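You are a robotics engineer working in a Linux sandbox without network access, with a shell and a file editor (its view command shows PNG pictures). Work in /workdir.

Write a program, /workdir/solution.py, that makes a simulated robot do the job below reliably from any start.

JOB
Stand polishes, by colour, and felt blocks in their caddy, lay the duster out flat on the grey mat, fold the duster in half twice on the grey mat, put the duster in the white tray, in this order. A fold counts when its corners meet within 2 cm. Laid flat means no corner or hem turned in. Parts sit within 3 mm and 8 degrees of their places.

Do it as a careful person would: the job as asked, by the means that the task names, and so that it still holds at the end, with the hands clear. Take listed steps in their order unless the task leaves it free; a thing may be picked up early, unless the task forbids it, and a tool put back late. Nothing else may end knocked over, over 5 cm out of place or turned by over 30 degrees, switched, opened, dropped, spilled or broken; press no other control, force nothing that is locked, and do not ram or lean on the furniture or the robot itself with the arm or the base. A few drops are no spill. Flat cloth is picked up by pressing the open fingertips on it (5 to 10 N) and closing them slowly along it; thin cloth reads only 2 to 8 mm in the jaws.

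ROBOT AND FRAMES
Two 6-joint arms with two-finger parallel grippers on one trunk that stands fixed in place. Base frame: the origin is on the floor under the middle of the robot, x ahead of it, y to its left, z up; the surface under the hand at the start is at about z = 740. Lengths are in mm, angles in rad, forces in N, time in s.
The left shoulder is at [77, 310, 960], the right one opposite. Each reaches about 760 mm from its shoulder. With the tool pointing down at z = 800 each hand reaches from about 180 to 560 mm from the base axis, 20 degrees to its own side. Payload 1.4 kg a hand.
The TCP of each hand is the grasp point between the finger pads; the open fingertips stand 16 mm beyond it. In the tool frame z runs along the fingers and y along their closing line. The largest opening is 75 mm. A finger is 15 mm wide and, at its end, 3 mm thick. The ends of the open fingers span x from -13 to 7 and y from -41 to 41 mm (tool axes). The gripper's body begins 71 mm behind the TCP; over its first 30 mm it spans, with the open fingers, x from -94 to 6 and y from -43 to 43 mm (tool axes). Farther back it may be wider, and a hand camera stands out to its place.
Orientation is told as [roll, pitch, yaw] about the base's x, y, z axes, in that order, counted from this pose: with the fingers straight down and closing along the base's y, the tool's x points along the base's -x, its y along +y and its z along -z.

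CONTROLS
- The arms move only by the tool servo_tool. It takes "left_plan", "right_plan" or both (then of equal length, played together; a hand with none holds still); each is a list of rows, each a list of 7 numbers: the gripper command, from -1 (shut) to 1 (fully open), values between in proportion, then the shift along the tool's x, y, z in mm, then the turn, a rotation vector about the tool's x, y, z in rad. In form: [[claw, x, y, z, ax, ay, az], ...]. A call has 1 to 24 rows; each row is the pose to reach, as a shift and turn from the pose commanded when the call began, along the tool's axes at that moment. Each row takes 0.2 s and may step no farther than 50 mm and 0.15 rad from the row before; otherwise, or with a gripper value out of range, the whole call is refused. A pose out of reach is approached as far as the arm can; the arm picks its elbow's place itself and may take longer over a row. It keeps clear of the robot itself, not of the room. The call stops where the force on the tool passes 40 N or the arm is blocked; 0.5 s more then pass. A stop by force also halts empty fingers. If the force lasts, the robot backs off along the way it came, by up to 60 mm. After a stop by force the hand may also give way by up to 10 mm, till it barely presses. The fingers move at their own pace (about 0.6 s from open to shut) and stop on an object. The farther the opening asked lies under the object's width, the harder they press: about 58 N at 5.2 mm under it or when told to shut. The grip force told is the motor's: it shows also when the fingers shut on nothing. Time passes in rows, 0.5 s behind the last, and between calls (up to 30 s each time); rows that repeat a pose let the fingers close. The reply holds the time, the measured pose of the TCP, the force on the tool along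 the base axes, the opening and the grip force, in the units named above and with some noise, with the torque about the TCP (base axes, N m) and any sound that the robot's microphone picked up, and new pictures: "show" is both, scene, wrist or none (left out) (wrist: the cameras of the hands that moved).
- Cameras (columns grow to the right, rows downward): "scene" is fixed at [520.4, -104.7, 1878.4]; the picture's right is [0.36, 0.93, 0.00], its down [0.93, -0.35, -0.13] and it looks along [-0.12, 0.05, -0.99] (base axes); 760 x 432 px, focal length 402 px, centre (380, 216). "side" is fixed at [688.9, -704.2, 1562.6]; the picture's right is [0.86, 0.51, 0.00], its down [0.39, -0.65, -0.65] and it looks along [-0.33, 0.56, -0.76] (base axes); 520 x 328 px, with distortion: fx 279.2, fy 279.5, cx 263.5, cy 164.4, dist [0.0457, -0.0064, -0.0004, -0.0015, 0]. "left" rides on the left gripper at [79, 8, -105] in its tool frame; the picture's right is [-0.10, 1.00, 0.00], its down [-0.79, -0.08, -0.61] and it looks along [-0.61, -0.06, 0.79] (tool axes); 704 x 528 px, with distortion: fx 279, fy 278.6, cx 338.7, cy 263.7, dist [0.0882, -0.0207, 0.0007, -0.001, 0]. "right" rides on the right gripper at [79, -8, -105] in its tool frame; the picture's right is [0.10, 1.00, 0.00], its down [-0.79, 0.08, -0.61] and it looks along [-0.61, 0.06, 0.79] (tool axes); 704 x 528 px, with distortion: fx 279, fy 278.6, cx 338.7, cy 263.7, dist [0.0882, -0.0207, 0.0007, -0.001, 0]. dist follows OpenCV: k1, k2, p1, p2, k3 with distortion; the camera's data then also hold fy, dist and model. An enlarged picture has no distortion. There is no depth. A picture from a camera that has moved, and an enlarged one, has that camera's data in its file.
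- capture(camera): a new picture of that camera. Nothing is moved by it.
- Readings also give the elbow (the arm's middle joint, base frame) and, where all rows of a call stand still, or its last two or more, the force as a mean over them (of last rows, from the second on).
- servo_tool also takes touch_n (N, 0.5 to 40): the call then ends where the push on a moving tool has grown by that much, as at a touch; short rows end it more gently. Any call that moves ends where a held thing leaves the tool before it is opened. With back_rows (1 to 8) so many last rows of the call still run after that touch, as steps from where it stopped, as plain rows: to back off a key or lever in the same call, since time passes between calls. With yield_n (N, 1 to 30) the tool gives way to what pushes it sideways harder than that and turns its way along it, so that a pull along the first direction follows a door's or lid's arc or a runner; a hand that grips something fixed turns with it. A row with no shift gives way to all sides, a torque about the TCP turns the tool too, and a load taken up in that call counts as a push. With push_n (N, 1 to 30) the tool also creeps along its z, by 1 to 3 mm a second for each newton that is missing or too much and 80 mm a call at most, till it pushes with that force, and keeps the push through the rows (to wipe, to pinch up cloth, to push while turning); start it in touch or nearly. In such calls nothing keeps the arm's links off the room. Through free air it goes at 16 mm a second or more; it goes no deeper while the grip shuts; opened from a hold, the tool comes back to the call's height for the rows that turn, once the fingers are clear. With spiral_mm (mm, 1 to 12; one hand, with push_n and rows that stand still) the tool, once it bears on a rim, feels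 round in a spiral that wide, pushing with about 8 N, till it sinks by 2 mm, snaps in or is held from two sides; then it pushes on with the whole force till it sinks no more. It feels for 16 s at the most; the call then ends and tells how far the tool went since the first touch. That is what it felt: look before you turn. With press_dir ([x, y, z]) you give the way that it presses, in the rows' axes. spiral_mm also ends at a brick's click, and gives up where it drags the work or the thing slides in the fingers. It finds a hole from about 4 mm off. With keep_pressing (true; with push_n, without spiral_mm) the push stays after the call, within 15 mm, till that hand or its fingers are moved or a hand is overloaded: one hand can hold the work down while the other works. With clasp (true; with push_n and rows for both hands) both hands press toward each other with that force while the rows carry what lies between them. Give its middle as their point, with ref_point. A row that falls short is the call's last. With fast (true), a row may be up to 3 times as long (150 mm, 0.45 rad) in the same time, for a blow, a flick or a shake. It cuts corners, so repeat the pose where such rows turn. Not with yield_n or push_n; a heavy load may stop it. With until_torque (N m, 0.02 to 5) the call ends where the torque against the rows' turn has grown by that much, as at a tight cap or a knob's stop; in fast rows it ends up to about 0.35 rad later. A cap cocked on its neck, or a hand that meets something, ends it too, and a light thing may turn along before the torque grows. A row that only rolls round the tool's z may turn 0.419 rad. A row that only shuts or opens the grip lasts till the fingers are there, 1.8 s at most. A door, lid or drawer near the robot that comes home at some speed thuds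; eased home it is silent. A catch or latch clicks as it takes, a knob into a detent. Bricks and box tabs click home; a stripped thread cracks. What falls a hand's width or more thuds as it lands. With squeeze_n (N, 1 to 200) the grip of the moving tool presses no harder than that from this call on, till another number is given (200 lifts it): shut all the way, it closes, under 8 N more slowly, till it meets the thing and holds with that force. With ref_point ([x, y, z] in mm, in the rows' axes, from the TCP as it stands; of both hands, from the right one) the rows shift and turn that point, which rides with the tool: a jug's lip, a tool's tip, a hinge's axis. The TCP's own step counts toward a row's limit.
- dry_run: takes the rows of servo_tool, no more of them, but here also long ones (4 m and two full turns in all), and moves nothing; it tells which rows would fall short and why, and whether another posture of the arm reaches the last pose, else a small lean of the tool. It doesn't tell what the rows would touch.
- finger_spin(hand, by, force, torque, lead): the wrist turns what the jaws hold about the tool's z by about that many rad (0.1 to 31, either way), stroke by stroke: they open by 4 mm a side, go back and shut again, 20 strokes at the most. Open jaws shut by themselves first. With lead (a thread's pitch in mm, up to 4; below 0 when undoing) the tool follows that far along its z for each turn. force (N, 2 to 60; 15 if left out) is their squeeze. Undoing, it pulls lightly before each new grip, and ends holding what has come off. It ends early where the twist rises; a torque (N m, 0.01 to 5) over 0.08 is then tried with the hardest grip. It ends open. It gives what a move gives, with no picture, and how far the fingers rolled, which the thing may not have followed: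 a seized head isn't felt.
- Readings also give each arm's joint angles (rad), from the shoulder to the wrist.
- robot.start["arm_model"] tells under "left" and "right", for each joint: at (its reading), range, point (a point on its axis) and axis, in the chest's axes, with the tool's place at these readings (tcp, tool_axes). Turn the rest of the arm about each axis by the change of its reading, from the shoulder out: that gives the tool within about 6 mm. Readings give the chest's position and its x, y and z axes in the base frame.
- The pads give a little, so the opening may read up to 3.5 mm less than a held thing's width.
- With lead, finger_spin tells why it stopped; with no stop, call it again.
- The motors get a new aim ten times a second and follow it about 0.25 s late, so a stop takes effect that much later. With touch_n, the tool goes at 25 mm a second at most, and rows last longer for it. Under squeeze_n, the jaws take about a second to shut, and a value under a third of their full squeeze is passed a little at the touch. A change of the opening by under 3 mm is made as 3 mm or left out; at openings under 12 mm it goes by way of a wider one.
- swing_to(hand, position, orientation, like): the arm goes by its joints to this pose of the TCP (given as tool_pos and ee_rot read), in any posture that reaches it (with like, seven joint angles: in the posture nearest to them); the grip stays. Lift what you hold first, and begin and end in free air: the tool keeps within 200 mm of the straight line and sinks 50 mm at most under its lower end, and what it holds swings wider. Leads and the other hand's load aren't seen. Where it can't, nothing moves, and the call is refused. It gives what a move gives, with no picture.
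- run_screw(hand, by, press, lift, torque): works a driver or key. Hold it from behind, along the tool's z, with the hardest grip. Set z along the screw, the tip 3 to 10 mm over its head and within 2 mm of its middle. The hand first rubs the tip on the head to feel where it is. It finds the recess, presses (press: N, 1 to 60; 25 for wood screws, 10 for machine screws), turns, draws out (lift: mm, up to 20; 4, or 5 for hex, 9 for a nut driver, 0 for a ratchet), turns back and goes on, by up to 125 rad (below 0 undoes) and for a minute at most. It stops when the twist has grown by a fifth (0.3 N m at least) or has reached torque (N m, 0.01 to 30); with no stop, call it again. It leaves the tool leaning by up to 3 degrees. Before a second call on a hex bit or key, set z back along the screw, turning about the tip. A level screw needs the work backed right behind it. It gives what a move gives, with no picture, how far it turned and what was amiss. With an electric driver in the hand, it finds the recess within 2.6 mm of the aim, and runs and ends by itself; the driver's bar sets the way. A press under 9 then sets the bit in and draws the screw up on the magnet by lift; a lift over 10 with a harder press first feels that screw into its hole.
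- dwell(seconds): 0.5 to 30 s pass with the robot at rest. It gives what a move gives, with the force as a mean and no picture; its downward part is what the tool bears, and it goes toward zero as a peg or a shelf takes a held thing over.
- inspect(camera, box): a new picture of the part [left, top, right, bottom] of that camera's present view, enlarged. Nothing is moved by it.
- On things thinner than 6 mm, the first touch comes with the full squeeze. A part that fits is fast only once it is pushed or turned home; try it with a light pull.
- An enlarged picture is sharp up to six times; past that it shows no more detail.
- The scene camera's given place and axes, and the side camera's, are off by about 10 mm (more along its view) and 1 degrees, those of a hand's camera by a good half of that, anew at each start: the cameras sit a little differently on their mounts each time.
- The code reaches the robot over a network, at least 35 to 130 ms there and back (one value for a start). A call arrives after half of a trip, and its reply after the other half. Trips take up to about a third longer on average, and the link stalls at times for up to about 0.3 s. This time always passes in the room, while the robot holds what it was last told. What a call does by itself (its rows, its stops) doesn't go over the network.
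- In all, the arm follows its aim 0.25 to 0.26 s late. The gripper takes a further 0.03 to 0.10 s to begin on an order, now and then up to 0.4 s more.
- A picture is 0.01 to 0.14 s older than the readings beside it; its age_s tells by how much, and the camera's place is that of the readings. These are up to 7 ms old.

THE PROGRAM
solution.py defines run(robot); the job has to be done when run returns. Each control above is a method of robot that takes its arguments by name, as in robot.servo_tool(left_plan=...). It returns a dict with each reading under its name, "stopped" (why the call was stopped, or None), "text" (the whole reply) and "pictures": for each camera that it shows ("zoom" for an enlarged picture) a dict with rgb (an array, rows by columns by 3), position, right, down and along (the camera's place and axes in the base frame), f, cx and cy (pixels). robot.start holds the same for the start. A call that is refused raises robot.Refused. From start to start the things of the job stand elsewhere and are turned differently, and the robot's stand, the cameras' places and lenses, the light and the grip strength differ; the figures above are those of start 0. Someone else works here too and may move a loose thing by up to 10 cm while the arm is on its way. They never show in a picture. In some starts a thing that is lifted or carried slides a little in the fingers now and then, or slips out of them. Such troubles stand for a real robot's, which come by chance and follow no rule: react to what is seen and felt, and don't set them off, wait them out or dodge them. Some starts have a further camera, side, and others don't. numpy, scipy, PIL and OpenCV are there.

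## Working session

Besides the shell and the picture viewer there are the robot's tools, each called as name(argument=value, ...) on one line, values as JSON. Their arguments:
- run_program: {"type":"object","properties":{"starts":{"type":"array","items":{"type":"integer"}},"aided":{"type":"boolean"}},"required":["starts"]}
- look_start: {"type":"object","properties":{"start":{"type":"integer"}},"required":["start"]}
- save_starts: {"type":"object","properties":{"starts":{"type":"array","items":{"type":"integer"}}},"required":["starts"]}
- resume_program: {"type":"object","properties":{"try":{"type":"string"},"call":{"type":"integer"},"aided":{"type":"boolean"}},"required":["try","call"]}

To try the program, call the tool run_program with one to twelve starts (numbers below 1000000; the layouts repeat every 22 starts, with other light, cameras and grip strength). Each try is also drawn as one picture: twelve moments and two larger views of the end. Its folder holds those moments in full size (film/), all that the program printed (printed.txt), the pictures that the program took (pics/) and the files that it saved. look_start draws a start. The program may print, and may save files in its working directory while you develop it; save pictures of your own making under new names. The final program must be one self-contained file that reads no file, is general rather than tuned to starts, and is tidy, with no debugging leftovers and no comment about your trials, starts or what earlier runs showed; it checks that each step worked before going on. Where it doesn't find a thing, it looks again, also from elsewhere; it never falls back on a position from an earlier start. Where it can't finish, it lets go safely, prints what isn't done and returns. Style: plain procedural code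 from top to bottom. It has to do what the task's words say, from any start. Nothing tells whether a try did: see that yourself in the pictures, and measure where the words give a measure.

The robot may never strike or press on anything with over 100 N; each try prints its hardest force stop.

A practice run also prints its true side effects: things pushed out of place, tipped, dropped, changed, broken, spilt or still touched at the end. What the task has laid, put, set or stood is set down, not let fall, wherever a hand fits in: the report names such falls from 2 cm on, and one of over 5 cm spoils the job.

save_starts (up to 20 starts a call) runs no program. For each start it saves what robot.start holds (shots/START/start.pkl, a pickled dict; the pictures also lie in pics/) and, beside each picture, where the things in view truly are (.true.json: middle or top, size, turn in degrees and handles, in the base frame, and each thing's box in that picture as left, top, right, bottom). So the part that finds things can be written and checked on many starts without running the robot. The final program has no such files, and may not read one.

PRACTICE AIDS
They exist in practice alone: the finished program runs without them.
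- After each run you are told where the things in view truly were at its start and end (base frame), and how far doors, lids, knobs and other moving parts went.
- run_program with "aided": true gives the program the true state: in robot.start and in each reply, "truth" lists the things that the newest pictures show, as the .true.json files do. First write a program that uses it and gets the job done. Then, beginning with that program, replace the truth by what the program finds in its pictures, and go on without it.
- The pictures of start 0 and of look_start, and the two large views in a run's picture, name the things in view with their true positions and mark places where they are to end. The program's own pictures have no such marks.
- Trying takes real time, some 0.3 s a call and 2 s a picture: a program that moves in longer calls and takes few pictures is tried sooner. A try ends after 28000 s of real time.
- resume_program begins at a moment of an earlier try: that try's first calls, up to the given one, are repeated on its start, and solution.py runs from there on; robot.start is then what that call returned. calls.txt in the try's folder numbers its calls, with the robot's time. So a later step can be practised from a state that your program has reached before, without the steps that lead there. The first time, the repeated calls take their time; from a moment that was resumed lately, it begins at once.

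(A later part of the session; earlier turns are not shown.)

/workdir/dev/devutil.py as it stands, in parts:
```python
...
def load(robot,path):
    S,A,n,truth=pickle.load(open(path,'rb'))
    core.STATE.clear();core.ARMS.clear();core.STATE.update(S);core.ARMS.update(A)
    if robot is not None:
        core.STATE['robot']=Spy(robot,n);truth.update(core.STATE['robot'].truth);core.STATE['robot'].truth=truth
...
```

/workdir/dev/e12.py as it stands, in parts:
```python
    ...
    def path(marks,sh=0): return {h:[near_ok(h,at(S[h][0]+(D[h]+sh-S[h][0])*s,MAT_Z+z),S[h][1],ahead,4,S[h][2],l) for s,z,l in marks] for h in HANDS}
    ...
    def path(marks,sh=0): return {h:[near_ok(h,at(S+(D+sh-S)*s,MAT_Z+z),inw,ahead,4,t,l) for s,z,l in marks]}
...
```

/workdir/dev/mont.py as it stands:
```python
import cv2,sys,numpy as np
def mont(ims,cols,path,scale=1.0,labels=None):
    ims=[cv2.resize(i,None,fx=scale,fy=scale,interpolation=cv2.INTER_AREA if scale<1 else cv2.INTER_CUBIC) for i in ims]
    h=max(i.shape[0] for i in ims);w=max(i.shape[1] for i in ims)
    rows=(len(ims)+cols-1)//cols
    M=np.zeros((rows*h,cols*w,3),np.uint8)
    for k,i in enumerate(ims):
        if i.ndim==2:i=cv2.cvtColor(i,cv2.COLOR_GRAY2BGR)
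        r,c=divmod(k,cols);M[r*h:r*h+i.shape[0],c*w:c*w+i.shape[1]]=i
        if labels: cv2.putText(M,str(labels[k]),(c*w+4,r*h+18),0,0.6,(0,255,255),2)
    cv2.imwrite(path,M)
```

```bash
cd /workdir/dev; cat src/30_motion.py src/35_touch.py; cat e16.py; cat lg2.sh; ls /workdir/tries 2>/dev/null | tail -5; ls /workdir
```

```text
# ---------------------------------------------------------------- motion

def play(aims, openings=None, **options):
    """Send rows of reading-frame poses, 24 to a call; tell why they stopped, if so.

    A stop only because a held thing shifted or left is passed over: what the
    fingers hold is judged from their opening and from pictures.
    """
    count, first = len(next(iter(aims.values()))), 0
    while first < count:
        if not within_a_row(aims, first):
            follow({hand: [frames[first]] for hand, frames in aims.items()}, 20)
            if not within_a_row(aims, first):
                return "the arm does not get there"
        plans, last = {}, min(first + 24, count) - 1
        for hand, frames in aims.items():
            arm = ARMS[hand]
            jaws = openings[hand] if openings else [arm["opening"]] * count
            steps = [inverse(arm["command"]) @ frame for frame in frames[first:last + 1]]
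            plans[hand + "_plan"] = [
                [float(np.clip(2 * jaw / FULL_OPENING - 1, -1, 1)), *step[:3, 3].round(3).tolist(),
                 *rot_vector(step[:3, :3]).round(5).tolist()] for jaw, step in zip(jaws[first:], steps)]
        reply = STATE["reply"] = STATE["robot"].servo_tool(**plans, **options)
        stop = reply["stopped"]
        row = re.search(r"row (\d+)", stop or "")
        last = min(last, first + int(row.group(1)) - 1) if row else last
        for hand, frames in aims.items():
            fell_short = re.search(hand + r" hand out of reach.*row %d\b" % (last - first + 1), reply["text"])
            lag = np.linalg.norm(gap(read_pose(hand), frames[last]) * [1, 1, 1, 120, 120, 120])
            astray = lag > 60 and frames[last][2, 3] > BENCH_Z
            ARMS[hand]["command"] = read_pose(hand) if stop or fell_short or astray else frames[last]
            if openings:
                ARMS[hand]["opening"] = openings[hand][last]
        if stop and "left the tool" not in stop:
            return stop
        first = last + 1
    return None


def within_a_row(aims, row):
    return all(rows_between(ARMS[hand]["command"], frames[row], 47) <= 1 for hand, frames in aims.items())


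def rows_between(start, end, speed):
    step = gap(start, end)
    return max(np.linalg.norm(step[:3]) / speed, np.linalg.norm(step[3:]) / (0.045 + speed * 0.002))


def follow(paths, speed=30.0, **options):
    """Run through reading-frame poses at about speed mm a row, easing in and out."""
    paths = {hand: [ARMS[hand]["command"], *frames] for hand, frames in paths.items()}
    legs = np.max([[rows_between(a, b, speed) for a, b in zip(frames, frames[1:])]
                   for frames in paths.values()], axis=0) + 1e-6
    marks = np.r_[0, np.cumsum(legs)]
    rows = int(np.ceil(marks[-1] + 1.4))
    pace = np.minimum(1, np.minimum(np.arange(rows) + 1, rows - np.arange(rows)) / 2.5)
    places = np.interp(np.cumsum(pace) / pace.sum() * marks[-1], marks, np.arange(len(marks)))
    spots = [(min(int(p), len(legs) - 1), p - min(int(p), len(legs) - 1)) for p in places]
    return play({hand: [blend(frames[i], frames[i + 1], share) for i, share in spots]
                 for hand, frames in paths.items()}, **options)


def reading_for(hand, goal):
    """The pose to command so that the tool truly comes to goal."""
    q = joints_for(hand, goal)[0]
    return chain(hand, q)[0] @ inverse(true_pose(hand, q)) @ goal


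def move(paths, speed=30.0, **options):
    """Move one hand or both in straight lines through true poses."""
    return follow({hand: [reading_for(hand, goal) for goal in goals]
                   for hand, goals in paths.items()}, speed, **options)


def travel(goals, speed=40.0):
    """Move through free air by the joints, never lower than the lower end."""
    paths = {}
    for hand, goal in goals.items():
        start, end = read_joints(hand), joints_for(hand, goal)[0]
        frames = [chain(hand, start + (end - start) * share)[0] for share in np.linspace(0, 1, 9)]
        floor = min(frames[0][2, 3], frames[-1][2, 3])
        paths[hand] = [shifted(frame, UP * max(0, floor - frame[2, 3])) for frame in frames[1:]]
    return follow(paths, speed)


def settle(aims, within=0.8, tries=5):
    """Work against the joints' friction until the readings meet the aims."""
    for _ in range(tries):
        misses = {hand: gap(read_pose(hand), aim) for hand, aim in aims.items()}
        misses = {hand: miss for hand, miss in misses.items()
                  if np.linalg.norm(miss * [1, 1, 0.6, 60, 60, 60]) > within}
        if not misses or play({hand: [nudged(ARMS[hand]["command"], np.clip(miss, -SMALL_STEP, SMALL_STEP))]
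                               for hand, miss in misses.items()}):
            return


def set_jaws(openings, rows=1, **options):
    """Bring the fingers to these openings over so many rows, the tools at rest."""
    ramps = {hand: [*np.linspace(ARMS[hand]["opening"], opening, rows + 1)[1:], opening]
             for hand, opening in openings.items()}
    return play({hand: [ARMS[hand]["command"]] * (rows + 1) for hand in openings}, ramps, **options)


def park(*hands):
    """Fold arms back beside the robot's plate, out of the scene camera's way."""
    rises = {hand: where(hand) for hand in hands if where(hand)[2, 3] < 925}
    if rises:
        travel({hand: raised(hand, tool, 935) for hand, tool in rises.items()})
    travel({hand: true_pose(hand, np.array([-SIDE[hand] * 1.2, -0.3, 2.0, 1.3, np.pi / 2, 0])) for hand in hands})


def raised(hand, tool, height):
    """The pose straight above, drawn toward or away from the shoulder as far as reach demands."""
    inward = at(unit(ARMS[hand]["points"][0, :2] - tool[:2, 3]), 0)
    goals = [shifted(tool, UP * (height - tool[2, 3]) + inward * back) for back in sorted(range(195, -91, -15), key=abs)]
    return next((goal for goal in goals if in_reach(hand, goal, 0.03)), goals[0])


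JOINT_STIFFNESS = np.array([75.0, 75.0, 80.0, 10.0, 10.0, 10.0])


def tip_point(tilt):
    """The lowest point of the fingertips, in the tool frame."""
    return np.array([7 * np.clip(tilt / 0.1, -1, 1), 0, TIP_REACH])


def tip_pose(place, yaw, tilt):
    """The tool pose that puts the lowest point of the fingertips at a place."""
    tool = tool_pose([0, 0, 0], yaw, tilt)
    return shifted(tool, place - apply(tool, tip_point(tilt)))


def pressing(hand, goal, force, rub=(0, 0)):
    """The pose to command so that the soft arm at goal presses down with a force, and sideways by a share of it."""
    q = joints_for(hand, goal)[0]
    tool, points, axes = chain(hand, q)
    torques = np.cross(axes, apply(tool, [0, 0, TIP_REACH]) - points) @ (at(rub, -1) * force / 1000)
    return chain(hand, q + torques / JOINT_STIFFNESS)[0]


from e15 import *
def log_step(step,low):
    e=corners()[IX][:,:2];log('S',I(step),'BN TN BF TF'.split()[np.linalg.norm(e-low,axis=1).argmin()],rel3(REC['A'],corners()),*(['W',REC.pop('Wd')] if 'Wd' in REC else []))
    REC['r0']=read_pose('right')[:2,3]
def log_pull(back): log('pulled',I((read_pose('right')[:2,3]-REC['r0'])@REC['A'])[0],rel3(REC['A']))
core.log_step=log_step;core.log_pull=log_pull
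def log_taken(cloth,taken):
    for h,x in taken.items():
        t=apply(where(h),[7,0,16]);y=where(h)[:2,1];l=tb()[:,:2]-t[:2];k=np.argsort(np.abs(l@left_of(y)))
        log('TK',h[0],I(x),sorted(I(l[k[:2]]@y))[::-1] if cloth['area']>7e4 else I(l[IX]@y),width(h))
core.log_taken=log_taken
def log_cloth(d,steps): REC['nlay']=steps[:];REC['layA']=d['area']/9e4
core.log_cloth=log_cloth
def step1():
    for n in range(6):
        d=lay_out();log('LAY',''.join(s[0] for s in REC['nlay']),'%.3f'%REC['layA']);keep('laid',d);way=fold_once(d,n)
        if way: break
    else: raise Unfinished('no pinch 1')
    d=see_duster();keep('fold1',d)
    if not is_folded(d,300,150): log('NOT FOLDED 1')
    turn_strip(d,way);d=see_duster();keep('turned',d)
def step2():
    for n in range(3):
        d,ax,A,t=strip();log('TB0',t)
        if fold_again(d,n): break
        smooth_strip(see_duster())
    else: raise Unfinished('no pinch 2')
    d=see_duster();log('F2',rel3(A,corners()),'' if is_folded(d,150,150) else 'NOT');keep('fold2',d)
def log_clamp():
    w=direction(true_tray()[1]+np.pi/2);A=np.array([w,left_of(w)]).T
    if 'sl' in REC: log('SL',REC.pop('sl').count('['),rel3(A),width('right'))
    else: log('IN',rel3(A))
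core.log_clamp=log_clamp
def step3():
    tray=see_tray();t0=true_tray()[0]
    for n in range(3):
        d=bring_to_rim(tray);w=direction(true_tray()[1]+np.pi/2);A=np.array([w,left_of(w)]).T;log('RIM',rel3(A,corners()));keep('staged',d);lift_into_tray(d,tray);d=see_duster()
        if in_tray(d['middle'],tray): break
    t=true_tray()[0];o=(d['outline']-t)@A;log('TR',rel3(A,corners()),'box',I([o.min(0),o.max(0)]),'tray',I(t-t0));keep('tray',d)
for d in $(ls -d /workdir/runs/$1_* | sort -t t -k3 -n); do echo "== ${d##*start}: $(grep -E "$2" $d/dev.txt | grep -v saved | sed 's/^\[[0-9]* [0-9]*\] //' | cut -c1-${3:-110} | tr '\n' '|')"; done
dev
out
pics
runs
shots
solution.py
start0
```

```bash
cd /workdir/dev; sh lg2.sh 125 'TB0|F2|RIM|CL|TR' 90; echo; sh lg2.sh 130 'RIM|CL|TR' 90; ls /workdir/runs | tail -30 | tr '\n' ' '
```

```text
== 220: TB0 [[-4, -4], [-3, -2]]|F2 -3,-11 7,12 0,14 =25|RIM -3,-13 6,13 0,15 =28|SL  1.9 0.9 0.0 0.0 CL -3,-13 4,13 -17,19 =35 2.8|TR 0,-14 1,13 -19,14 =34 box [[-55, -78], [94, 83]] tray [0, 0]|
== 221: TB0 [[-1, -4], [-4, -1]]|TB0 [[-2, -4], [-3, -2]]|TB0 [[-1, -5], [-1, 0]]|F2 -9,-12 5,-16 -1,-17 =17|
== 222: TB0 [[-3, -4], [-2, -1]]|F2 -11,-14 5,2 -9,-13 =23|RIM -10,-18 5,3 -4,-14 =25|SL  2.0 1.0 0.0 0.0 0.0 CL -8,-19 4,4 -9,-14 =25 7.8|TR -6,-18 -3,7 -18,-10 =25 box [[-74, -82], [96, 83]] tray [0, 0]|
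== 223: TB0 [[-5, -4], [-5, -1]]|F2 -8,-14 4,0 -10,-15 =21|RIM -8,-17 3,1 -8,-14 =21|SL  1.9 0.8 0.0 0.0 0.0 CL -7,-17 4,-1 -14,-13 =22 3.8|TR -6,-18 0,1 -22,-21 =31 box [[-70, -74], [97, 88]] tray [2, -5]|
== 224: TB0 [[-5, -3], [-5, 0]]|F2 -2,-11 3,3 -2,2 =15|RIM -2,-12 4,6 -1,6 =19|SL  1.5 0.5 0.0 -0.0 -0.1 0.0 CL 0,-12 4,7 -8,4 =20 3.1|TR 3,-12 0,10 -12,8 =25 box [[-89, -72], [76, 100]] tray [0, 0]|
== 225: TB0 [[-3, -8], [-3, -2]]|F2 -4,-12 3,-8 0,-8 =13|RIM 0,-13 5,-7 3,-8 =13|SL  1.8 0.8 0.1 0.0 -0.1 CL 1,-14 5,-7 -1,-8 =14 8.7|TR -4,-15 1,0 -14,-2 =17 box [[-81, -77], [80, 81]] tray [0, 0]|
== 226: TB0 [[-4, -5], [-6, -1]]|F2 -3,-14 6,1 1,-4 =17|RIM -1,-14 5,2 2,-3 =17|SL  1.8 0.8 0.0 0.0 -0.0 CL 0,-15 5,3 -7,-3 =18 2.9|TR 0,-15 0,8 -14,-5 =23 box [[-83, -74], [83, 91]] tray [0, 0]|
== 227: TB0 [[-7, -6], [-6, -1]]|F2 1,-12 19,-4 8,-5 =20|RIM 2,-12 19,-2 8,-4 =20|SL  2.2 1.1 0.1 0.0 CL 3,-12 18,1 -5,1 =23 2.9|TR 3,-12 9,1 -3,9 =23 box [[-52, -64], [101, 101]] tray [1, -3]|
== 228: 
== 229: TB0 [[-2, -8], [-2, 0]]|F2 -3,-15 6,-1 -1,-7 =17|RIM -2,-15 6,0 2,-5 =17|SL  1.7 0.7 0.0 0.0 0.0 CL -2,-16 6,1 -4,-6 =19 3.8|TR -3,-18 4,4 -15,-12 =25 box [[-85, -75], [93, 91]] tray [0, 0]|
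== 230: TB0 [[-4, -2], [-6, 0]]|TB0 [[-3, -4], [-1, 2]]|F2 -5,-5 4,3 -8,-5 =14|RIM -5,-6 3,3 -8,-3 =12|SL  2.1 1.1 0.1 0.1 0.1 CL -4,-8 2,4 -23,-3 =25 4.0|TR -1,-9 -3,8 -24,-6 =25 box [[-80, -77], [90, 102]] tray [2, -7]|
== 231: 

== 221: RIM -35,-40 -4,-28 -17,-16 =53|SL  1.9 0.9 0.0 0.0 CL -29,-43 -3,-28 -16,-20 =52 3.8|TR -34,-37 -7,-27 -17,-19 =50 box [[-79, -74], [92, 88]] tray [0, 0]|
== 227: RIM -21,-4 1,13 -2,35 =44|SL  2.1 1.1 0.1 0.0 CL -21,-6 1,13 -14,29 =35 2.9|TR -20,-5 0,12 -17,25 =30 box [[-92, -84], [71, 80]] tray [0, 0]|
== 228: RIM 15,29 -14,-3 7,-7 =44|SL  1.7 0.7 0.0 -0.5 -0.2 -0.0 CL 16,9 -9,-4 9,-22 =32 4.3|TR 119,-24 -11,-3 86,52 =132 box [[-97, -103], [95, 53]] tray [0, 0]|
== 231: 
== 232: RIM 2,20 -1,-1 -14,23 =27|SL  1.7 0.7 0.0 0.0 CL 1,20 -2,0 -32,14 =35 6.1|TR 5,20 -3,0 -33,13 =39 box [[-84, -87], [82, 80]] tray [0, 0]|
== 233: RIM -8,-18 5,2 3,4 =24|SL  1.6 0.6 0.1 0.1 CL -3,-18 2,4 -9,6 =24 3.8|TR -6,-16 3,5 -9,3 =23 box [[-83, -78], [75, 86]] tray [0, 0]|
== 234: RIM 1,24 -2,21 -1,38 =38|SL  1.5 0.4 -0.0 CL -4,22 -6,21 -23,30 =37 3.1|TR -2,20 -4,20 -21,28 =35 box [[-93, -90], [79, 97]] tray [0, 0]|
== 235: RIM -3,27 2,34 -11,39 =41|SL  1.5 0.4 0.1 CL 1,27 6,33 -11,39 =41 6.8|TR -4,22 -12,32 -28,43 =51 box [[-74, -95], [91, 80]] tray [0, 0]|
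== 236: RIM -3,18 4,17 -2,23 =24|SL  1.6 0.6 0.0 0.0 CL -4,17 2,17 -9,27 =29 6.2|TR -4,15 2,17 -9,18 =20 box [[-89, -71], [74, 99]] tray [0, 0]|
== 237: 
== 238: 
== 239: RIM 2,1 -3,5 -17,4 =19|SL  1.4 0.4 0.0 CL 0,-2 -3,6 -16,6 =18 5.8|TR -2,-3 0,7 -15,6 =17 box [[-98, -73], [59, 93]] tray [0, 0]|
123_start10 124_start10 125_start220 125_start221 125_start222 125_start223 125_start224 125_start225 125_start226 125_start227 125_start228 125_start229 125_start230 125_start231 126_start10 127_start10 128_start10 129_start10 130_start221 130_start227 130_start228 130_start231 130_start232 130_start233 130_start234 130_start235 130_start236 130_start237 130_start238 130_start239 
```

```bash
cd /workdir/dev; grep -n "def load" -A22 *.py | head -60; grep -n "def save" -A12 e*.py | head -30; grep -n "def rel3" -A8 *.py | head -14; cat src/50_calibration.py | sed -n 95,153p
```

```text
an.py:4:def loadview(f):
an.py-5-    j=json.load(open(f[:-4]+'.json'));v=dict(j,rgb=np.array(Image.open(f).convert('RGB')));v['pose']=STATE['scene']['pose'];return v
an.py-6-if __name__=='__main__':
an.py-7-  for s in (1,3,9,16,7):
an.py-8-    load(None,'../runs/041_start%d/laid.pkl'%s);m=STATE['mat'][:2,3]
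an.py-9-    for f in sorted(glob.glob('../runs/041_start%d/pics/*zoom.png'%s))[::-1]:
an.py-10-        v=loadview(f)
an.py-11-        if 'f' not in v: print(v.keys());break
an.py-12-        o=cloth_outline(v,m-200,m+200)
an.py-13-        if o is not None and area_of(o)>86000: break
an.py-14-    d=describe_cloth(o);print(s,cloth_text(d))
an.py-15-    for k in range(4):
an.py-16-        sd=d['sides'][k];u=unit(sd[-1]-sd[0]);a=(sd-sd[0])@u;n=(sd-sd[0])@[u[1],-u[0]]
an.py-17-        print('   ',k,np.round([np.median(n[np.abs(a-t*a[-1])<5]) for t in np.linspace(.1,.9,9)]))
--
devutil.py:28:def load(robot,path):
devutil.py-29-    S,A,n,truth=pickle.load(open(path,'rb'))
devutil.py-30-    core.STATE.clear();core.ARMS.clear();core.STATE.update(S);core.ARMS.update(A)
devutil.py-31-    if robot is not None:
devutil.py-32-        core.STATE['robot']=Spy(robot,n);truth.update(core.STATE['robot'].truth);core.STATE['robot'].truth=truth
devutil.py-33-def to_w(p):
devutil.py-34-    """true base frame -> the program's mat frame"""
devutil.py-35-    m=core.STATE['robot'].truth['grey mat']
devutil.py-36-    return core.apply(core.STATE['mat'],np.array(p,float)-m['top'])
devutil.py-37-def tool_text(h):
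devutil.py-38-    r=core.STATE['reply'];T=core.where(h)
devutil.py-39-    return '%s tip %s w %.1f F %s lag %s'%(h,core.apply(T,[0,0,16]),core.width(h),np.array(r[h+'_force']),core.gap(core.ARMS[h]['command'],core.read_pose(h))[:3])
devutil.py-40-SN=[0]
devutil.py-41-def snap(name,low=None,high=None,hand=None):
devutil.py-42-    m=core.STATE['mat'][:2,3]
devutil.py-43-    low=m+[-270,-560] if low is None else np.array(low);high=m+[260,240] if high is None else np.array(high)
devutil.py-44-    v=core.scene_view(low,high)
devutil.py-45-    im=core.from_above(v,v['rgb'],core.plan_grid(low,high,742,1.3))[0]
devutil.py-46-    SN[0]+=1;cv2.imwrite('s%02d_%s.png'%(SN[0],name),im[...,::-1])
devutil.py-47-    d=core.STATE['robot'].truth.get('duster')
devutil.py-48-    if d: log(name,'corners',(to_w(d['own_corners'])-[m[0],m[1],742]).round().astype(int).tolist(),d['top_z'],d['lies_open'])
devutil.py-49-def wsnap(name,hand):
devutil.py-50-    v=core.hand_view(hand);SN[0]+=1;cv2.imwrite('s%02d_%s.png'%(SN[0],name),v['rgb'][:408,44:660,::-1])
e15.py:2:def rel3(A,e=None):
e15.py-3-    e=(tb() if e is None else e)[IX][:,:2];return ' '.join('%d,%d'%tuple(x) for x in I((e-e[0])[1:]@A))+' =%.0f'%spread()
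e15.py-4-def strip():
e15.py-5-    d=see_duster();c0=corners()[IX][:,:2];ax=unit(d['sides'][0][-1]-d['sides'][0][0]);A=np.array([ax,left_of(ax)]).T;REC['A']=A
e15.py-6-    return d,ax,A,I(np.array([c0[1]-c0[0],c0[3]-c0[2]])@A)
e15.py-7-def holds(d,ax,ci=6,oi=11,ol=-1.5,o_r=1,tr=.3):
e15.py-8-    S={h:(middle_of(s)[0]+dep*-SIDE[h]*left_of(ax)+al*ax,-SIDE[h]*left_of(ax),t) for h,s,dep,al,t in (('left',d['sides'][2],ci,ol,.7),('right',d['sides'][0],oi,o_r,tr))}
e15.py-9-    return S,{h:nearest_workable(h,at(s,CLOTH_Z+(h=='left')),heading(i),t,46) for h,(s,i,t) in S.items()}
e15.py-10-def lays(d,S,ax,A,variants):
    if tips is not None:
        marks = [TIP_MARK, TIP_MARK * [1, -1, 1]]
        prior = np.array([4, 4, 4, 0.006, 0.006, 0.006])
        fit = least_squares(lambda s: np.r_[
            (project(views[0], marks, nudged(arm["told_mount"], s)) - tips).ravel() / 0.5, s / prior], np.zeros(6))
        if fit.cost < 15:
            arm["mount"] = nudged(arm["told_mount"], fit.x)


def fit_arm(hand):
    """Fit the arm's errors to all sightings of its camera's true pose."""
    arm = ARMS[hand]

    def residuals(scaled):
        misses = [s["weight"] @ gap(s["pose"], true_pose(hand, s["joints"], scaled * ERROR_SCALE, s["torques"])
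                                    @ arm["mount"]) for s in arm["sightings"]]
        return np.r_[np.concatenate([m / (1 + m @ m / 40) ** 0.25 for m in misses]), scaled]

    arm["errors"] = least_squares(residuals, arm["errors"] / ERROR_SCALE, max_nfev=12).x * ERROR_SCALE


def add_sighting(view, hessian):
    """Keep a view's fitted pose as evidence of its arm's errors."""
    spread = np.linalg.inv(hessian) + np.diag(np.array([0.7, 0.7, 0.7, 0.003, 0.003, 0.003]) ** 2)
    ARMS[view["hand"]]["sightings"].append({
        "pose": view["pose"], "joints": view["joints"], "torques": weight_torques(view["hand"], view["joints"]),
        "weight": np.linalg.cholesky(np.linalg.inv(spread)).T})


def calibrate_arm(hand):
    """Look at the mat from a spread of postures and fit the arm's errors."""
    arm, side, middle = ARMS[hand], SIDE[hand], STATE["mat"][:2, 3]
    views = []
    for ahead, aside, height, turn, tilt in [
            (-80, 60, 945, 0.5, 0.0), (-120, 100, 900, 1.0, 0.0), (-110, -60, 860, 0.9, -0.1),
            (-10, -70, 860, -0.5, 0.3), (90, 0, 880, 0.0, 0.5), (70, 70, 870, 1.0, 0.3),
            (0, 40, 830, -0.9, 0.1), (-90, 40, 840, -0.2, 0.2), (-40, 80, 930, 0.4, 0.3)]:
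        place = at(middle + [ahead, side * aside], height)
        yaw = heading(place - arm["points"][0]) + side * turn
        travel({hand: raised(hand, tool_pose(place, yaw, tilt), height)})
        STATE["reply"] = STATE["robot"].dwell(seconds=0.5)
        view = hand_view(hand)
        views.append(view)
        if len(arm["sightings"]) < 2:
            yaws = yaw_of(STATE["mat"]) + np.radians(np.arange(-8, 9, 2))
            view["pose"] = STATE["mat"] @ inverse(search_mat(view, middle - 90, middle + 90, yaws)[1]) @ view["pose"]
            hessian = fit_to_mat(view, 24, [30, 30, 20, 0.08, 0.08, 0.08])
        else:
            hessian = fit_to_mat(view, 14, [8, 8, 8, 0.03, 0.03, 0.03])
        if hessian is not None:
            add_sighting(view, hessian)
            fit_arm(hand)
    if len(arm["sightings"]) < 4:
        raise Unfinished(f"the {hand} hand's camera could not make out the mat")
    fit_mount(hand, views)
    fit_arm(hand)
    park(hand)
```

```bash
cd /workdir/dev; cat mt.py | head -30; ls ../runs/130_start238 | tr '\n' ' '; cat ../runs/130_start238/dev.txt | cut -c1-150 | tail -22; grep -n -i "stop" ../runs/130_start238/calls.txt | tail -5 | cut -c1-200; sed -n 1,27p devutil.py; sed -n 1,94p src/50_calibration.py | grep -n "def \|STATE\[" 
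```

```text
import glob,re,cv2,sys
from mont import *
fs=[f for r in sorted(glob.glob('/workdir/runs/%s*'%sys.argv[1]),key=lambda s:int(s.split('start')[1])) for f in sorted(glob.glob(r+'/s[0-9]*.png')) if re.search(sys.argv[2],f)]
s=int(sys.argv[4]) if len(sys.argv)>4 else 200
mont([cv2.resize(cv2.imread(f),(s,s),interpolation=cv2.INTER_AREA) for f in fs],int(sys.argv[3]),'/workdir/out/a.png',1,[f.split('/')[-2].split('start')[1]+' '+f.split('/')[-1][4:-4] for f in fs])
cal.pkl calls.txt dev.txt film film.png fold2.pkl laid.pkl pics printed.txt rec.pkl s01_laid.png s02_wrsame.png s03_wrsameup.png s04_wrop48.png s05_wrop48up.png s06_wrr+.png s07_wrr+up.png s08_wrr-.png s09_wrr-up.png s10_wrf11.png s11_wrf11up.png s12_laid.png s13_strip.png s14_turned.png s15_fold2.png solution.py stocked.pkl strip.pkl turned.pkl [381 735] EMPTY right
[383 735] TK l [17, 14] [126, -129] 2.5
[404 773] DIAG right same z 740.5 roll 0.011 w 0.0
[420 794] DIAG right op48 z 740.3 roll 0.010 w 2.1
[436 816] DIAG right r+ z 742.1 roll 0.062 w 2.3
[452 838] DIAG right r- z 741.5 roll -0.043 w 2.1
[468 861] DIAG right f11 z 740.9 roll 0.005 w 2.5
[519 950] LAY ppp 0.964
[519 950] saved laid
[531 977] TK r [24, 25] [123, -132] 2.1
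[533 977] TK l [18, 10] [127, -133] 2.1
[549 1028] call 549 servo_tool stopped: in row 24 (right hand): the arm was blocked; the comma [] [] ['make_first_fold', 'turn_strip', 'stroke', 'foll
[555 1040] saved strip
[556 1040] TB- [[-6, -1], [-4, -2]]
[569 1058] TB+ [[-6, -1], [-6, -2]] moved [-1, 15]
[576 1072] saved turned
[576 1072] TB0 [[-6, -1], [-5, -3]]
[589 1094] TK r [14, 24] [136, 128, -149, -135] 1.9
[593 1106] S [3, 1] TN -8,-149 66,5 5,-110 =170 W (3.6, 1.9)
[600 1119] F2 -8,-149 68,4 6,-111 =170
[600 1119] saved fold2
[603 1121] moves 6
import pickle,numpy as np,core,cv2,time
np.set_printoptions(linewidth=200,suppress=True,precision=1)
LIMIT=[1e9]
class Spy:
    """Counts calls, keeps the newest truth, and logs."""
    def __init__(s,robot,n=0): s.r=robot;s.n=n;s.start=robot.start;s.Refused=robot.Refused;s.truth={};s.keep(robot.start);s.f=open('dev.txt','a');s.t=robot.start.get('time_s',0)
    def keep(s,r):
        seen=set()
        for t in r.get('truth') or []:
            k=t['name']+('2' if t['name'] in seen else '');seen.add(t['name']);s.truth[k]=t
    def __getattr__(s,name):
        def f(**kw):
            if s.t>LIMIT[0]: LIMIT[0]=1e9;raise core.Unfinished('dev time limit')
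            r=getattr(s.r,name)(**kw);s.n+=1;s.keep(r);s.t=r.get('time_s',s.t)
            if r.get('stopped') or 'out of reach' in r['text'] or 'sound' in r['text']:
                log('call',s.n,name,'stopped:',str(r.get('stopped'))[8:62],[l for l in r['text'].split('\n') if 'reach' in l or 'sound' in l],[(h,r[h+'_tool_pos'],r[h+'_force']) for h in core.HANDS if 'limit' in str(r.get('stopped')) and h in r['stopped']],[f.name for f in __import__('traceback').extract_stack()[-6:-2]] if r.get('stopped') else '')
            return r
        return f
def log(*a):
    s=core.STATE.get('robot')
    with open('dev.txt','a') as f: print('[%s %.0f]'%(getattr(s,'n','-'),getattr(s,'t',0)),*a,file=f)
def begin(robot):
    core.STATE.clear();core.ARMS.clear()
    core.STATE.update(robot=Spy(robot),reply=robot.start)
def save(name):
    S={k:v for k,v in core.STATE.items() if k!='robot'}
    pickle.dump((S,core.ARMS,core.STATE['robot'].n,core.STATE['robot'].truth),open(name+'.pkl','wb'));log('saved',name)
7:def mat_lines():
14:    mat = STATE["mat"]
19:def search_mat(view, low, high, yaws):
40:def fit_to_mat(view, reach, prior):
46:    def seek(within):
58:def calibrate_scene_camera():
61:        picture = STATE["robot"].capture(camera="scene")["pictures"]["scene"]
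62:        STATE["scene"] = dict(picture, pose=camera_pose(picture))
63:        score, STATE["mat"] = search_mat(STATE["scene"], (280, -350), (680, 450), np.radians(np.arange(-44, 45, 2)))
64:        middle = STATE["mat"][:2, 3]
67:            STATE["scene"]["pose"] = view["pose"]
73:def finger_tips(views):
92:def fit_mount(hand, views):
```

```bash
cd /workdir/dev; cat src/33_clearance.py; grep -n "def workable" -A14 src/*.py | head -30; grep -n "def hand_view" -A22 src/40_camera.py; grep -n "def guarded" -A22 *.py | head -30
```

```text
# ---------------------------------------------------------------- clearance

def block(place, yaw, half, top, radius=0.0, bottom=BENCH_Z):
    """An upright obstacle: a rectangle, grown by a radius."""
    return np.array([place[0], place[1], yaw, half[0], half[1], radius, bottom, top], float)


def hand_spheres(hand, opening):
    """The hand as balls (x, y, z, radius) in its tool frame."""
    finger = [(x, r - 0.5, z, r) for z, r, xs in ((13, 3, (-6, 0, 5)), (3, 4.5, (-13, -5, 3)), (-8, 6, (-21, -10, 1)),
                                                 (-22, 9, (-34, -18, -2)), (-42, 13, (-58, -32, -5)),
                                                 (-58, 15, (-83, -45, -6))) for x in xs]
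    balls = [(x, side * (opening / 2 + y), z, r) for x, y, z, r in finger for side in (1, -1)]
    balls += [(x, y, -80, 17) for x in (-80, -45, -10) for y in (-30, 0, 30)]
    balls += [(-45, 0, -115, 34), (-45, 0, -175, 42), (5, 0, -122, 14), (40, 0, -122, 14),
              (86, 8 * SIDE[hand], -118, 24)]
    return np.array(balls, float)


def room(balls, tool, obstacles):
    """The least gap between balls that ride on a tool and some obstacles."""
    centres = apply(tool, balls[:, :3])
    x, y, yaw, half_x, half_y, radius, bottom, top = np.array(obstacles).T[:, :, None]
    local = (centres[:, 0] - x + 1j * (centres[:, 1] - y)) * np.exp(-1j * yaw)
    aside = box_distance(np.abs(local.real) - half_x, np.abs(local.imag) - half_y) - radius
    above = np.maximum(bottom - centres[:, 2], centres[:, 2] - top)
    return (box_distance(aside, above) - balls[:, 3]).min()


def box_distance(a, b):
    """Signed distance from a box, given how far a point lies beyond two of its faces."""
    return np.hypot(np.maximum(a, 0), np.maximum(b, 0)) + np.minimum(np.maximum(a, b), 0)


def bench_block():
    return block((0, 0), 0, (2000, 2000), BENCH_Z, bottom=0)


def fixtures():
    """The robot's own trunk and shoulders, and the walls beyond the bench's left and far edges."""
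    middle = STATE["mat"][:2, 3]
    return [block((0, 0), 0, (175, 420), 895), block((0, 0), 0, (125, 370), 1050),
            block(middle + [0, 750], 0, (900, 100), 2000), block(middle + [460, 0], 0, (100, 900), 2000)]


def workable(hand, tools, opening):
    """Whether a hand reaches all these poses and stays clear of what stands about."""
    obstacles = fixtures() + STATE.get("standing", [])
    return all(room(hand_spheres(hand, opening), tool, obstacles) > 10 and in_reach(hand, tool) for tool in tools)


def arm_spheres(hand, tool, opening):
    """A hand and its forearm as balls (x, y, z, radius) in the room."""
    balls, points = hand_spheres(hand, opening), chain(hand, joints_for(hand, tool)[0])[1]
    forearm = [[*points[3] + (points[2] - points[3]) * share, 48] for share in np.linspace(0, 1, 8)]
    return np.vstack([np.c_[apply(tool, balls[:, :3]), balls[:, 3]], forearm])


def gap_between_arms(tools, opening):
    a, b = (arm_spheres(hand, tools[hand], opening) for hand in HANDS)
    return (np.linalg.norm(a[:, None, :3] - b[None, :, :3], axis=2) - a[:, None, 3] - b[None, :, 3]).min()


def bearing_to(hand, place):
    return heading(np.asarray(place)[:2] - ARMS[hand]["points"][0, :2])


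src/33_clearance.py:46:def workable(hand, tools, opening):
src/33_clearance.py-47-    """Whether a hand reaches all these poses and stays clear of what stands about."""
src/33_clearance.py-48-    obstacles = fixtures() + STATE.get("standing", [])
src/33_clearance.py-49-    return all(room(hand_spheres(hand, opening), tool, obstacles) > 10 and in_reach(hand, tool) for tool in tools)
src/33_clearance.py-50-
src/33_clearance.py-51-
src/33_clearance.py-52-def arm_spheres(hand, tool, opening):
src/33_clearance.py-53-    """A hand and its forearm as balls (x, y, z, radius) in the room."""
src/33_clearance.py-54-    balls, points = hand_spheres(hand, opening), chain(hand, joints_for(hand, tool)[0])[1]
src/33_clearance.py-55-    forearm = [[*points[3] + (points[2] - points[3]) * share, 48] for share in np.linspace(0, 1, 8)]
src/33_clearance.py-56-    return np.vstack([np.c_[apply(tool, balls[:, :3]), balls[:, 3]], forearm])
src/33_clearance.py-57-
src/33_clearance.py-58-
src/33_clearance.py-59-def gap_between_arms(tools, opening):
src/33_clearance.py-60-    a, b = (arm_spheres(hand, tools[hand], opening) for hand in HANDS)
68:def hand_view(hand):
69-    """A picture from a hand's camera, with the camera's calibrated pose."""
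70-    picture = STATE["robot"].capture(camera=hand)["pictures"][hand]
71-    q = read_joints(hand)
72-    return dict(picture, pose=true_pose(hand, q) @ ARMS[hand]["mount"], joints=q, hand=hand)
73-
74-
75-def clear_of_gripper(view, pixels):
76-    """Which pixels of a view lie in the picture and off the hand's own outline."""
77-    free = inside(view, pixels, 5)
78-    if "hand" in view:
79-        half = width(view["hand"]) / 2
80-        mask = np.zeros(view["rgb"].shape[:2], np.uint8)
81-        fingers = [[(x, s * (half + y), z) for x, y, z in FINGER_HULL] for s in (1, -1)]
82-        for hull in [*fingers, PALM_HULL]:
83-            outline = project(view, hull, ARMS[view["hand"]]["mount"])
84-            cv2.fillConvexPoly(mask, cv2.convexHull(np.round(outline).astype(np.int32)), 1)
85-        mask[int(project(view, PALM_HULL, ARMS[view["hand"]]["mount"])[:, 1].max()):] = 1
86-        free[free] = mask[pixels[free][:, 1].astype(int), pixels[free][:, 0].astype(int)] == 0
87-    return free
88-
89-
90-def find_edges(view, image, points, along, toward, reach, ridge=False):
e5.py:115:def guarded(f):
e5.py-116-    def run(robot):
e5.py-117-        try: f(robot)
e5.py-118-        except Exception as e:
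e5.py-119-            import traceback;log('EXC',traceback.format_exc()[-300:])
e5.py-120-    return run
e5.py-121-import devutil
e5.py-122-core.log=log;core.corners=corners
e5.py-123-def wide(name):
e5.py-124-    m=STATE['mat'][:2,3];tb();v=scene_view(m-[270,300],m+[270,300]);im=from_above(v,v['rgb'],plan_grid(m-[270,300],m+[270,300],743,2))[0][...,::-1].copy()
e5.py-125-    for p in corners(): cv2.circle(im,tuple(np.round((p[:2]-m+[270,300])[::-1]/2).astype(int).tolist()),3,(255,0,0),-1)
e5.py-126-    SN[0]+=1;cv2.imwrite('s%02d_%s.png'%(SN[0],name),im)
e5.py-127-def reset(way,n=4):
e5.py-128-    for i in range(n):
e5.py-129-        d=see_duster();shake_out(d,way,6);way=-way;wide('p%d'%i);d=see_duster();log('R',cloth_text(d),blunt(d),STATE['robot'].truth['duster']['lies_open'])
e5.py-130-        if lies_flat(d): return True
e5.py-131-def log_cloth(d,last):
e5.py-132-    c=d['corners'];log('L',last,'A %.2f'%(d['area']/9e4),I(np.linalg.norm(c-np.roll(c,-1,0),axis=1)),I(bluntness(d)),STATE['robot'].truth['duster']['lies_open'])
e5.py-133-    if last and last!='drag':
e5.py-134-        m=STATE['mat'][:2,3];v=d['view'];im,ok=from_above(v,v['rgb'],plan_grid(m-[260,260],m+[260,260],743,2));im=(im*ok[...,None])[...,::-1].copy()
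e5.py-135-        for p in corners(): cv2.circle(im,tuple(np.round((p[:2]-m+260)[::-1]/2).astype(int).tolist()),4,(255,0,0),-1)
e5.py-136-        SN[0]+=1;cv2.imwrite('s%02d_%s.png'%(SN[0],last),im)
e5.py-137-core.log_cloth=log_cloth
--
e7.py:29:def guarded(f):
e7.py-30-    def run(robot):
e7.py-31-        try: f(robot)
e7.py-32-        except Exception: log('EXC',traceback.format_exc()[-250:].replace('\n','|'))
e7.py-33-    return run
e7.py-34-def true_tray():
```

```bash
cd /workdir/dev; grep -E "^ ?(547|548|549|550)\b" ../runs/130_start238/calls.txt | cut -c1-300; grep -h "blocked" ../runs/1[23]*/dev.txt | cut -c1-220; python3 - <<'E'
import sys;sys.path.insert(0,'.')
from full import *
import pickle
for r in ('130_start238','125_start230'):
    load(None,'../runs/%s/turned.pkl'%r);print(r,STATE['mat'][:2,3])
E
python3 mt.py 130_start238 'laid|strip' 3 260
```

```text
547 1020.2 s servo_tool
548 1022.3 s servo_tool
549 1028.5 s servo_tool
550 1030.3 s servo_tool
[241 452] call 241 servo_tool stopped: in row 6 (right hand): the arm was blocked; the comman [] [] ['lift_corners_onto_mat', 'drag', 'let_go', 'set_jaws']
[292 554] call 292 servo_tool stopped: in row 17 (right hand): the arm was blocked; the comma [] [] ['stroke', 'hover', 'travel', 'follow']
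[293 557] call 293 servo_tool stopped: in row 4 (right hand): the arm was blocked; the comman [] [] ['stroke', 'hover', 'travel', 'follow']
[319 606] call 319 servo_tool stopped: in row 17 (right hand): the arm was blocked; the comma [] [] ['stroke', 'hover', 'travel', 'follow']
[320 609] call 320 servo_tool stopped: in row 4 (right hand): the arm was blocked; the comman [] [] ['stroke', 'hover', 'travel', 'follow']
[321 611] call 321 servo_tool stopped: in row 4 (right hand): the arm was blocked; the comman [] [] ['stroke', 'press_down', 'move', 'follow']
[346 659] call 346 servo_tool stopped: in row 17 (right hand): the arm was blocked; the comma [] [] ['stroke', 'hover', 'travel', 'follow']
[347 661] call 347 servo_tool stopped: in row 4 (right hand): the arm was blocked; the comman [] [] ['stroke', 'hover', 'travel', 'follow']
[349 664] call 349 servo_tool stopped: in row 1 (right hand): the arm was blocked; the comman [] [] ['pull_corners', 'stroke', 'press_down', 'settle']
[355 679] call 355 servo_tool stopped: in row 17 (right hand): the arm was blocked; the comma [] [] ['withdraw', 'park', 'travel', 'follow']
[549 1028] call 549 servo_tool stopped: in row 24 (right hand): the arm was blocked; the comma [] [] ['make_first_fold', 'turn_strip', 'stroke', 'follow']
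130_start238 [452. -10.]
125_start230 [464. 138.]
```

View /workdir/out/a.png

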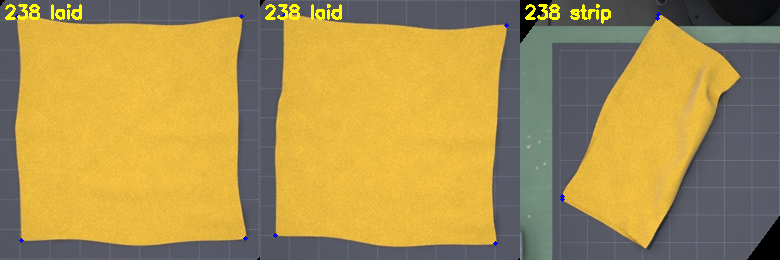

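```bash
cd /workdir/dev; grep -c "blocked" ../runs/1[0-3]*/dev.txt | grep -v ":0"; cut -c1-170 ../runs/130_start231/dev.txt | tail -22; cat ../runs/130_start231/printed.txt | tail -3; ls ../runs/130_start231/film
```

```text
../runs/116_start15/dev.txt:2
../runs/117_start18/dev.txt:2
../runs/119_start17/dev.txt:1
../runs/119_start18/dev.txt:9
../runs/130_start238/dev.txt:11
[60 103] saved cal
[197 328] saved stocked
[197 328] PARTS 328
[231 389] call 231 servo_tool stopped:  ['left hand out of reach, approached as far as the arm can: row 1 (row 1: the arm is stretched; short by 0.0 mm and 0.087 rad)'] [
[273 468] call 273 servo_tool stopped:  ["left hand out of reach, approached as far as the arm can: row 1 (row 1: the arm can't take that pose from this posture; short by
[525 922] moves 5
Stopped: the duster will not lie flat. Not done: lay the duster out and fold it in half; fold it in half again; put it in the tray.
00_0s.png
01_43s.png
02_78s.png
03_147s.png
04_233s.png
05_360s.png
06_462s.png
07_569s.png
08_664s.png
09_758s.png
10_828s.png
11_922s.png
```

```bash
cd /workdir/dev; cat src/20_arm.py | sed -n 1,129p
```

```text
# ---------------------------------------------------------------- arm model

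JOINTS = [0, 1, 3, 4, 5, 6]
# Where the last two joints cross, in the tool frame.
WRIST = np.array([-44.0, 0.0, -166.0])
# Expected size of each error of an arm: joint zeros, sag under the arm's own
# weight, place and lean of its foot, and place and turn of the tool on it.
ERROR_SCALE = np.r_[[0.04] * 6, 0.001, 0.004, 0.006, [20.0] * 3, [0.012] * 3, [3.0] * 3, [0.012] * 3]


def set_up_arm(hand):
    start = STATE["reply"]
    model = start["arm_model"][hand]
    chest = pose(squared_up(np.array(start["chest axes"]).T), start["chest position"])
    arm = ARMS[hand] = {
        "zero": np.array(model["at"])[JOINTS],
        "range": np.array(model["range"])[JOINTS],
        "points": apply(chest, np.array(model["point"])[JOINTS]),
        "axes": np.array([chest[:3, :3] @ unit(model["axis"][j]) for j in JOINTS]),
        "tool": chest @ pose(squared_up(np.array(model["tool_axes"]).T), model["tcp"]),
        "errors": np.zeros(len(ERROR_SCALE)),
        "sightings": [],
        "opening": FULL_OPENING,
    }
    arm["command"] = read_pose(hand)
    arm["told_mount"] = inverse(arm["command"]) @ camera_pose(start["pictures"][hand])
    arm["mount"] = arm["told_mount"]


def chain(hand, q):
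    """Tool pose, joint points and joint axes of the ideal arm."""
    arm = ARMS[hand]
    turn, shift = np.eye(3), np.zeros(3)
    points, axes = np.empty((6, 3)), np.empty((6, 3))
    for j, angle in enumerate(q - arm["zero"]):
        points[j], axes[j] = turn @ arm["points"][j] + shift, turn @ arm["axes"][j]
        turn = turn @ rot(arm["axes"][j] * angle)
        shift = points[j] - turn @ arm["points"][j]
    return pose(turn, shift) @ arm["tool"], points, axes


def weight_torques(hand, q):
    """Rough torques (N m) of the arm's own weight on its three pitch joints."""
    tool, points, axes = chain(hand, q)
    middles = np.array([points[1:3].mean(0), points[2:4].mean(0), apply(tool, [-45, 0, -135])])
    moments = [np.cross(middles[j - 1:] - points[j], -UP * 0.00981) @ axes[j] for j in (1, 2, 3)]
    return np.array([m @ np.array([1.4, 1.0, 1.5])[j:] for j, m in enumerate(moments)])


def true_pose(hand, q, errors=None, torques=None):
    """Where the tool really is when the joints read q."""
    e = ARMS[hand]["errors"] if errors is None else errors
    torques = weight_torques(hand, q) if torques is None else torques
    tool = chain(hand, q + e[:6] + np.r_[0, e[6:9] * torques, 0, 0])[0]
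    foot = pose(place=ARMS[hand]["points"][0])
    return nudged(foot, e[9:15]) @ inverse(foot) @ tool @ pose(rot(e[18:21]), e[15:18])


def ideal_joints(hand, goal, q):
    """Joint angles of the ideal arm for a pose, and whether they reach it."""
    low, high = ARMS[hand]["range"].T
    last = np.inf
    for _ in range(30):
        tool, points, axes = chain(hand, q)
        miss = gap(tool, goal) * [1, 1, 1, 200, 200, 200]
        size = np.linalg.norm(miss)
        if size < 0.05 or abs(last - size) < 0.002 * size:
            break
        last = size
        jacobian = np.vstack([np.cross(axes, tool[:3, 3] - points).T, 200 * axes.T])
        step = np.linalg.solve(jacobian.T @ jacobian + 16 * np.eye(6), jacobian.T @ miss)
        q = np.clip(q + step * min(1, 0.5 / np.abs(step).max()), low, high)
    return q, size < 0.3


def first_guess(hand, goal):
    arm = ARMS[hand]
    bearing = heading(apply(goal, WRIST) - arm["points"][0])
    home = heading(arm["points"][3] - arm["points"][0])
    swivel = arm["zero"][0] + (bearing - home) * arm["axes"][0, 2]
    twist = np.clip(wrapped(yaw_of(goal) - bearing) * arm["axes"][5, 2], -1.9, 1.9)
    return np.array([swivel, 0.7, 1.6, 0.7, np.pi / 2, twist])


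def joints_for(hand, goal, q=None):
    """Joint readings that truly put the tool at goal, and whether it is in reach."""
    q, reached = ideal_joints(hand, goal, first_guess(hand, goal) if q is None else q)
    for _ in range(3):
        aim = chain(hand, q)[0] @ inverse(true_pose(hand, q)) @ goal
        q, reached = ideal_joints(hand, aim, q)
    return q, reached


def joint_margin(hand, q):
    """Distance (rad) to the nearest joint stop or to the stretched elbow."""
    low, high = ARMS[hand]["range"].T
    return min((q - low).min(), (high - q).min(), q[2] - 0.42)


def in_reach(hand, tool, margin=0.04):
    wrist = apply(tool, WRIST) - ARMS[hand]["points"][0]
    radial = at(unit(wrist[:2]), 0)
    last_link = unit(radial * (tool[:3, 2] @ radial) + UP * tool[2, 2])
    if np.linalg.norm(wrist - 74 * last_link - 20 * radial - 41 * UP) > 540:
        return False
    q, reached = joints_for(hand, tool)
    return reached and joint_margin(hand, q) > margin


def read_joints(hand):
    reply = STATE["reply"]
    q = np.array(reply[hand + "_joint angles"])[JOINTS]
    tool = chain(hand, q)[0]
    place = 0.3 * tool[:3, 3] + 0.7 * np.array(reply[hand + "_tool_pos"])
    return ideal_joints(hand, pose(tool[:3, :3], place), q)[0]


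def read_pose(hand):
    return chain(hand, read_joints(hand))[0]


def where(hand):
    return true_pose(hand, read_joints(hand))


def width(hand):
    return STATE["reply"][hand + "_gripper_width"]
```

```bash
cd /workdir/dev; ls ../runs/130_start238/film; grep -h blocked ../runs/119_start1[78]/dev.txt ../runs/117_start18/dev.txt ../runs/116_start15/dev.txt | cut -c1-200; python3 - <<'E'
import cv2,glob
from mont import *
fs=sorted(glob.glob('/workdir/runs/130_start238/film/*.png'))[5:8]+sorted(glob.glob('/workdir/runs/130_start238/film/*.png'))[10:11]
ims=[cv2.imread(f) for f in fs];print([i.shape for i in ims])
mont([cv2.resize(i,(480,int(480*i.shape[0]/i.shape[1]))) for i in ims],2,'/workdir/out/a.png',1,[f.split('/')[-1] for f in fs])
E
```

```text
00_0s.png
01_81s.png
02_143s.png
03_295s.png
04_497s.png
05_627s.png
06_775s.png
07_900s.png
08_1001s.png
09_1083s.png
10_1106s.png
11_1121s.png
[210 392] call 210 servo_tool stopped: in row 6 (right hand): the arm was blocked; the comman [] [] ['step3', 'bring_to_rim', 'stroke', 'follow']
[168 328] call 168 servo_tool stopped: in row 7 (right hand): the arm was blocked; the comman [] [] ['withdraw', 'park', 'travel', 'follow']
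[189 373] call 189 servo_tool stopped: in row 2 (right hand): the arm was blocked; the comman [] [] ['lay_over', 'come_over', 'hover', 'set_jaws']
[235 464] call 235 servo_tool stopped: in row 24 (right hand): the arm was blocked; the comma [] [] ['step3', 'bring_to_rim', 'stroke', 'follow']
[238 475] call 238 servo_tool stopped: in row 17 (right hand): the arm was blocked; the comma [] [] ['withdraw', 'park', 'travel', 'follow']
[249 494] call 249 servo_tool stopped: in row 6 (right hand): the arm was blocked; the comman [] [] ['step3', 'bring_to_rim', 'stroke', 'follow']
[252 504] call 252 servo_tool stopped: in row 17 (right hand): the arm was blocked; the comma [] [] ['withdraw', 'park', 'travel', 'follow']
[263 523] call 263 servo_tool stopped: in row 6 (right hand): the arm was blocked; the comman [] [] ['step3', 'bring_to_rim', 'stroke', 'follow']
[278 552] call 278 servo_tool stopped: in row 5 (right hand): the arm was blocked; the comman [] [] ['step3', 'bring_to_rim', 'stroke', 'follow']
[286 569] call 286 servo_tool stopped: in row 13 (right hand): the arm was blocked; the comma [] [] ['stroke', 'hover', 'travel', 'follow']
[107 194] call 107 servo_tool stopped: in row 18 (right hand): the arm was blocked; the comma [] [] ['withdraw', 'park', 'travel', 'follow']
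[142 271] call 142 servo_tool stopped: in row 4 (right hand): the arm was blocked; the comman [] [] ['withdraw', 'park', 'travel', 'follow']
[380 707] call 380 servo_tool stopped: in row 24 (left hand): the arm was blocked (hand on so [] [] ['pinch', 'take_ridge', 'press_down', 'follow']
[381 711] call 381 servo_tool stopped: in row 15 (left hand): the arm was blocked (hand on so [] [] ['pinch', 'take_ridge', 'play', 'follow']
[(400, 640, 3), (400, 640, 3), (400, 640, 3), (400, 640, 3)]
```

View /workdir/out/a.png

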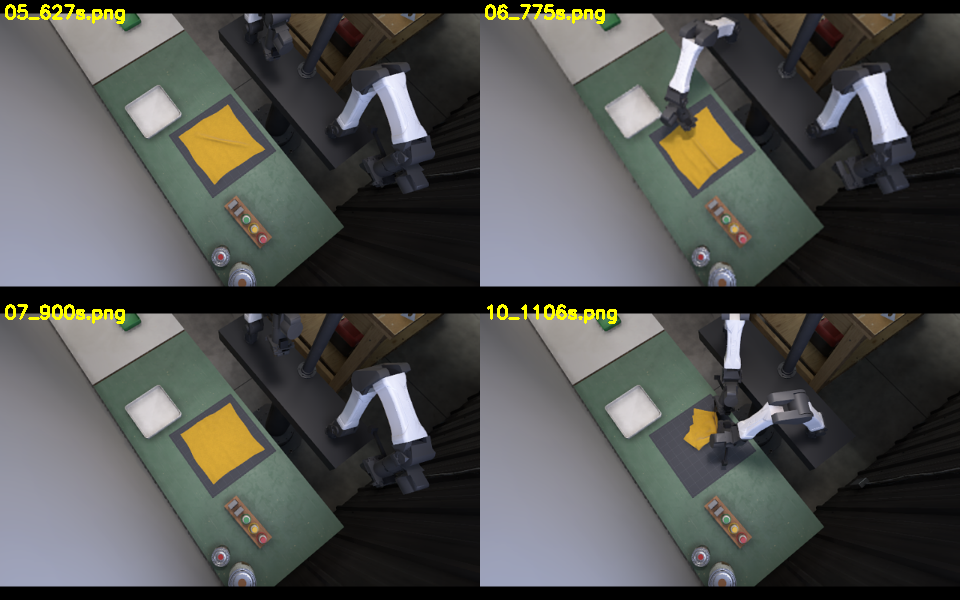

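```bash
cd /workdir/dev; python3 - <<'E'
import cv2,glob
from mont import *
fs=sorted(glob.glob('/workdir/runs/130_start231/pics/*zoom.png'))
print(len(fs));fs=[fs[i] for i in (-17,-14,-11,-8,-5,-1)]
ims=[cv2.imread(f) for f in fs];print([i.shape for i in ims])
mont([cv2.resize(i,(300,300)) for i in ims],3,'/workdir/out/a.png',1,[f.split('/')[-1] for f in fs])
E
```

```text
27
[(432, 760, 3), (432, 760, 3), (432, 760, 3), (432, 760, 3), (432, 760, 3), (432, 760, 3)]
```

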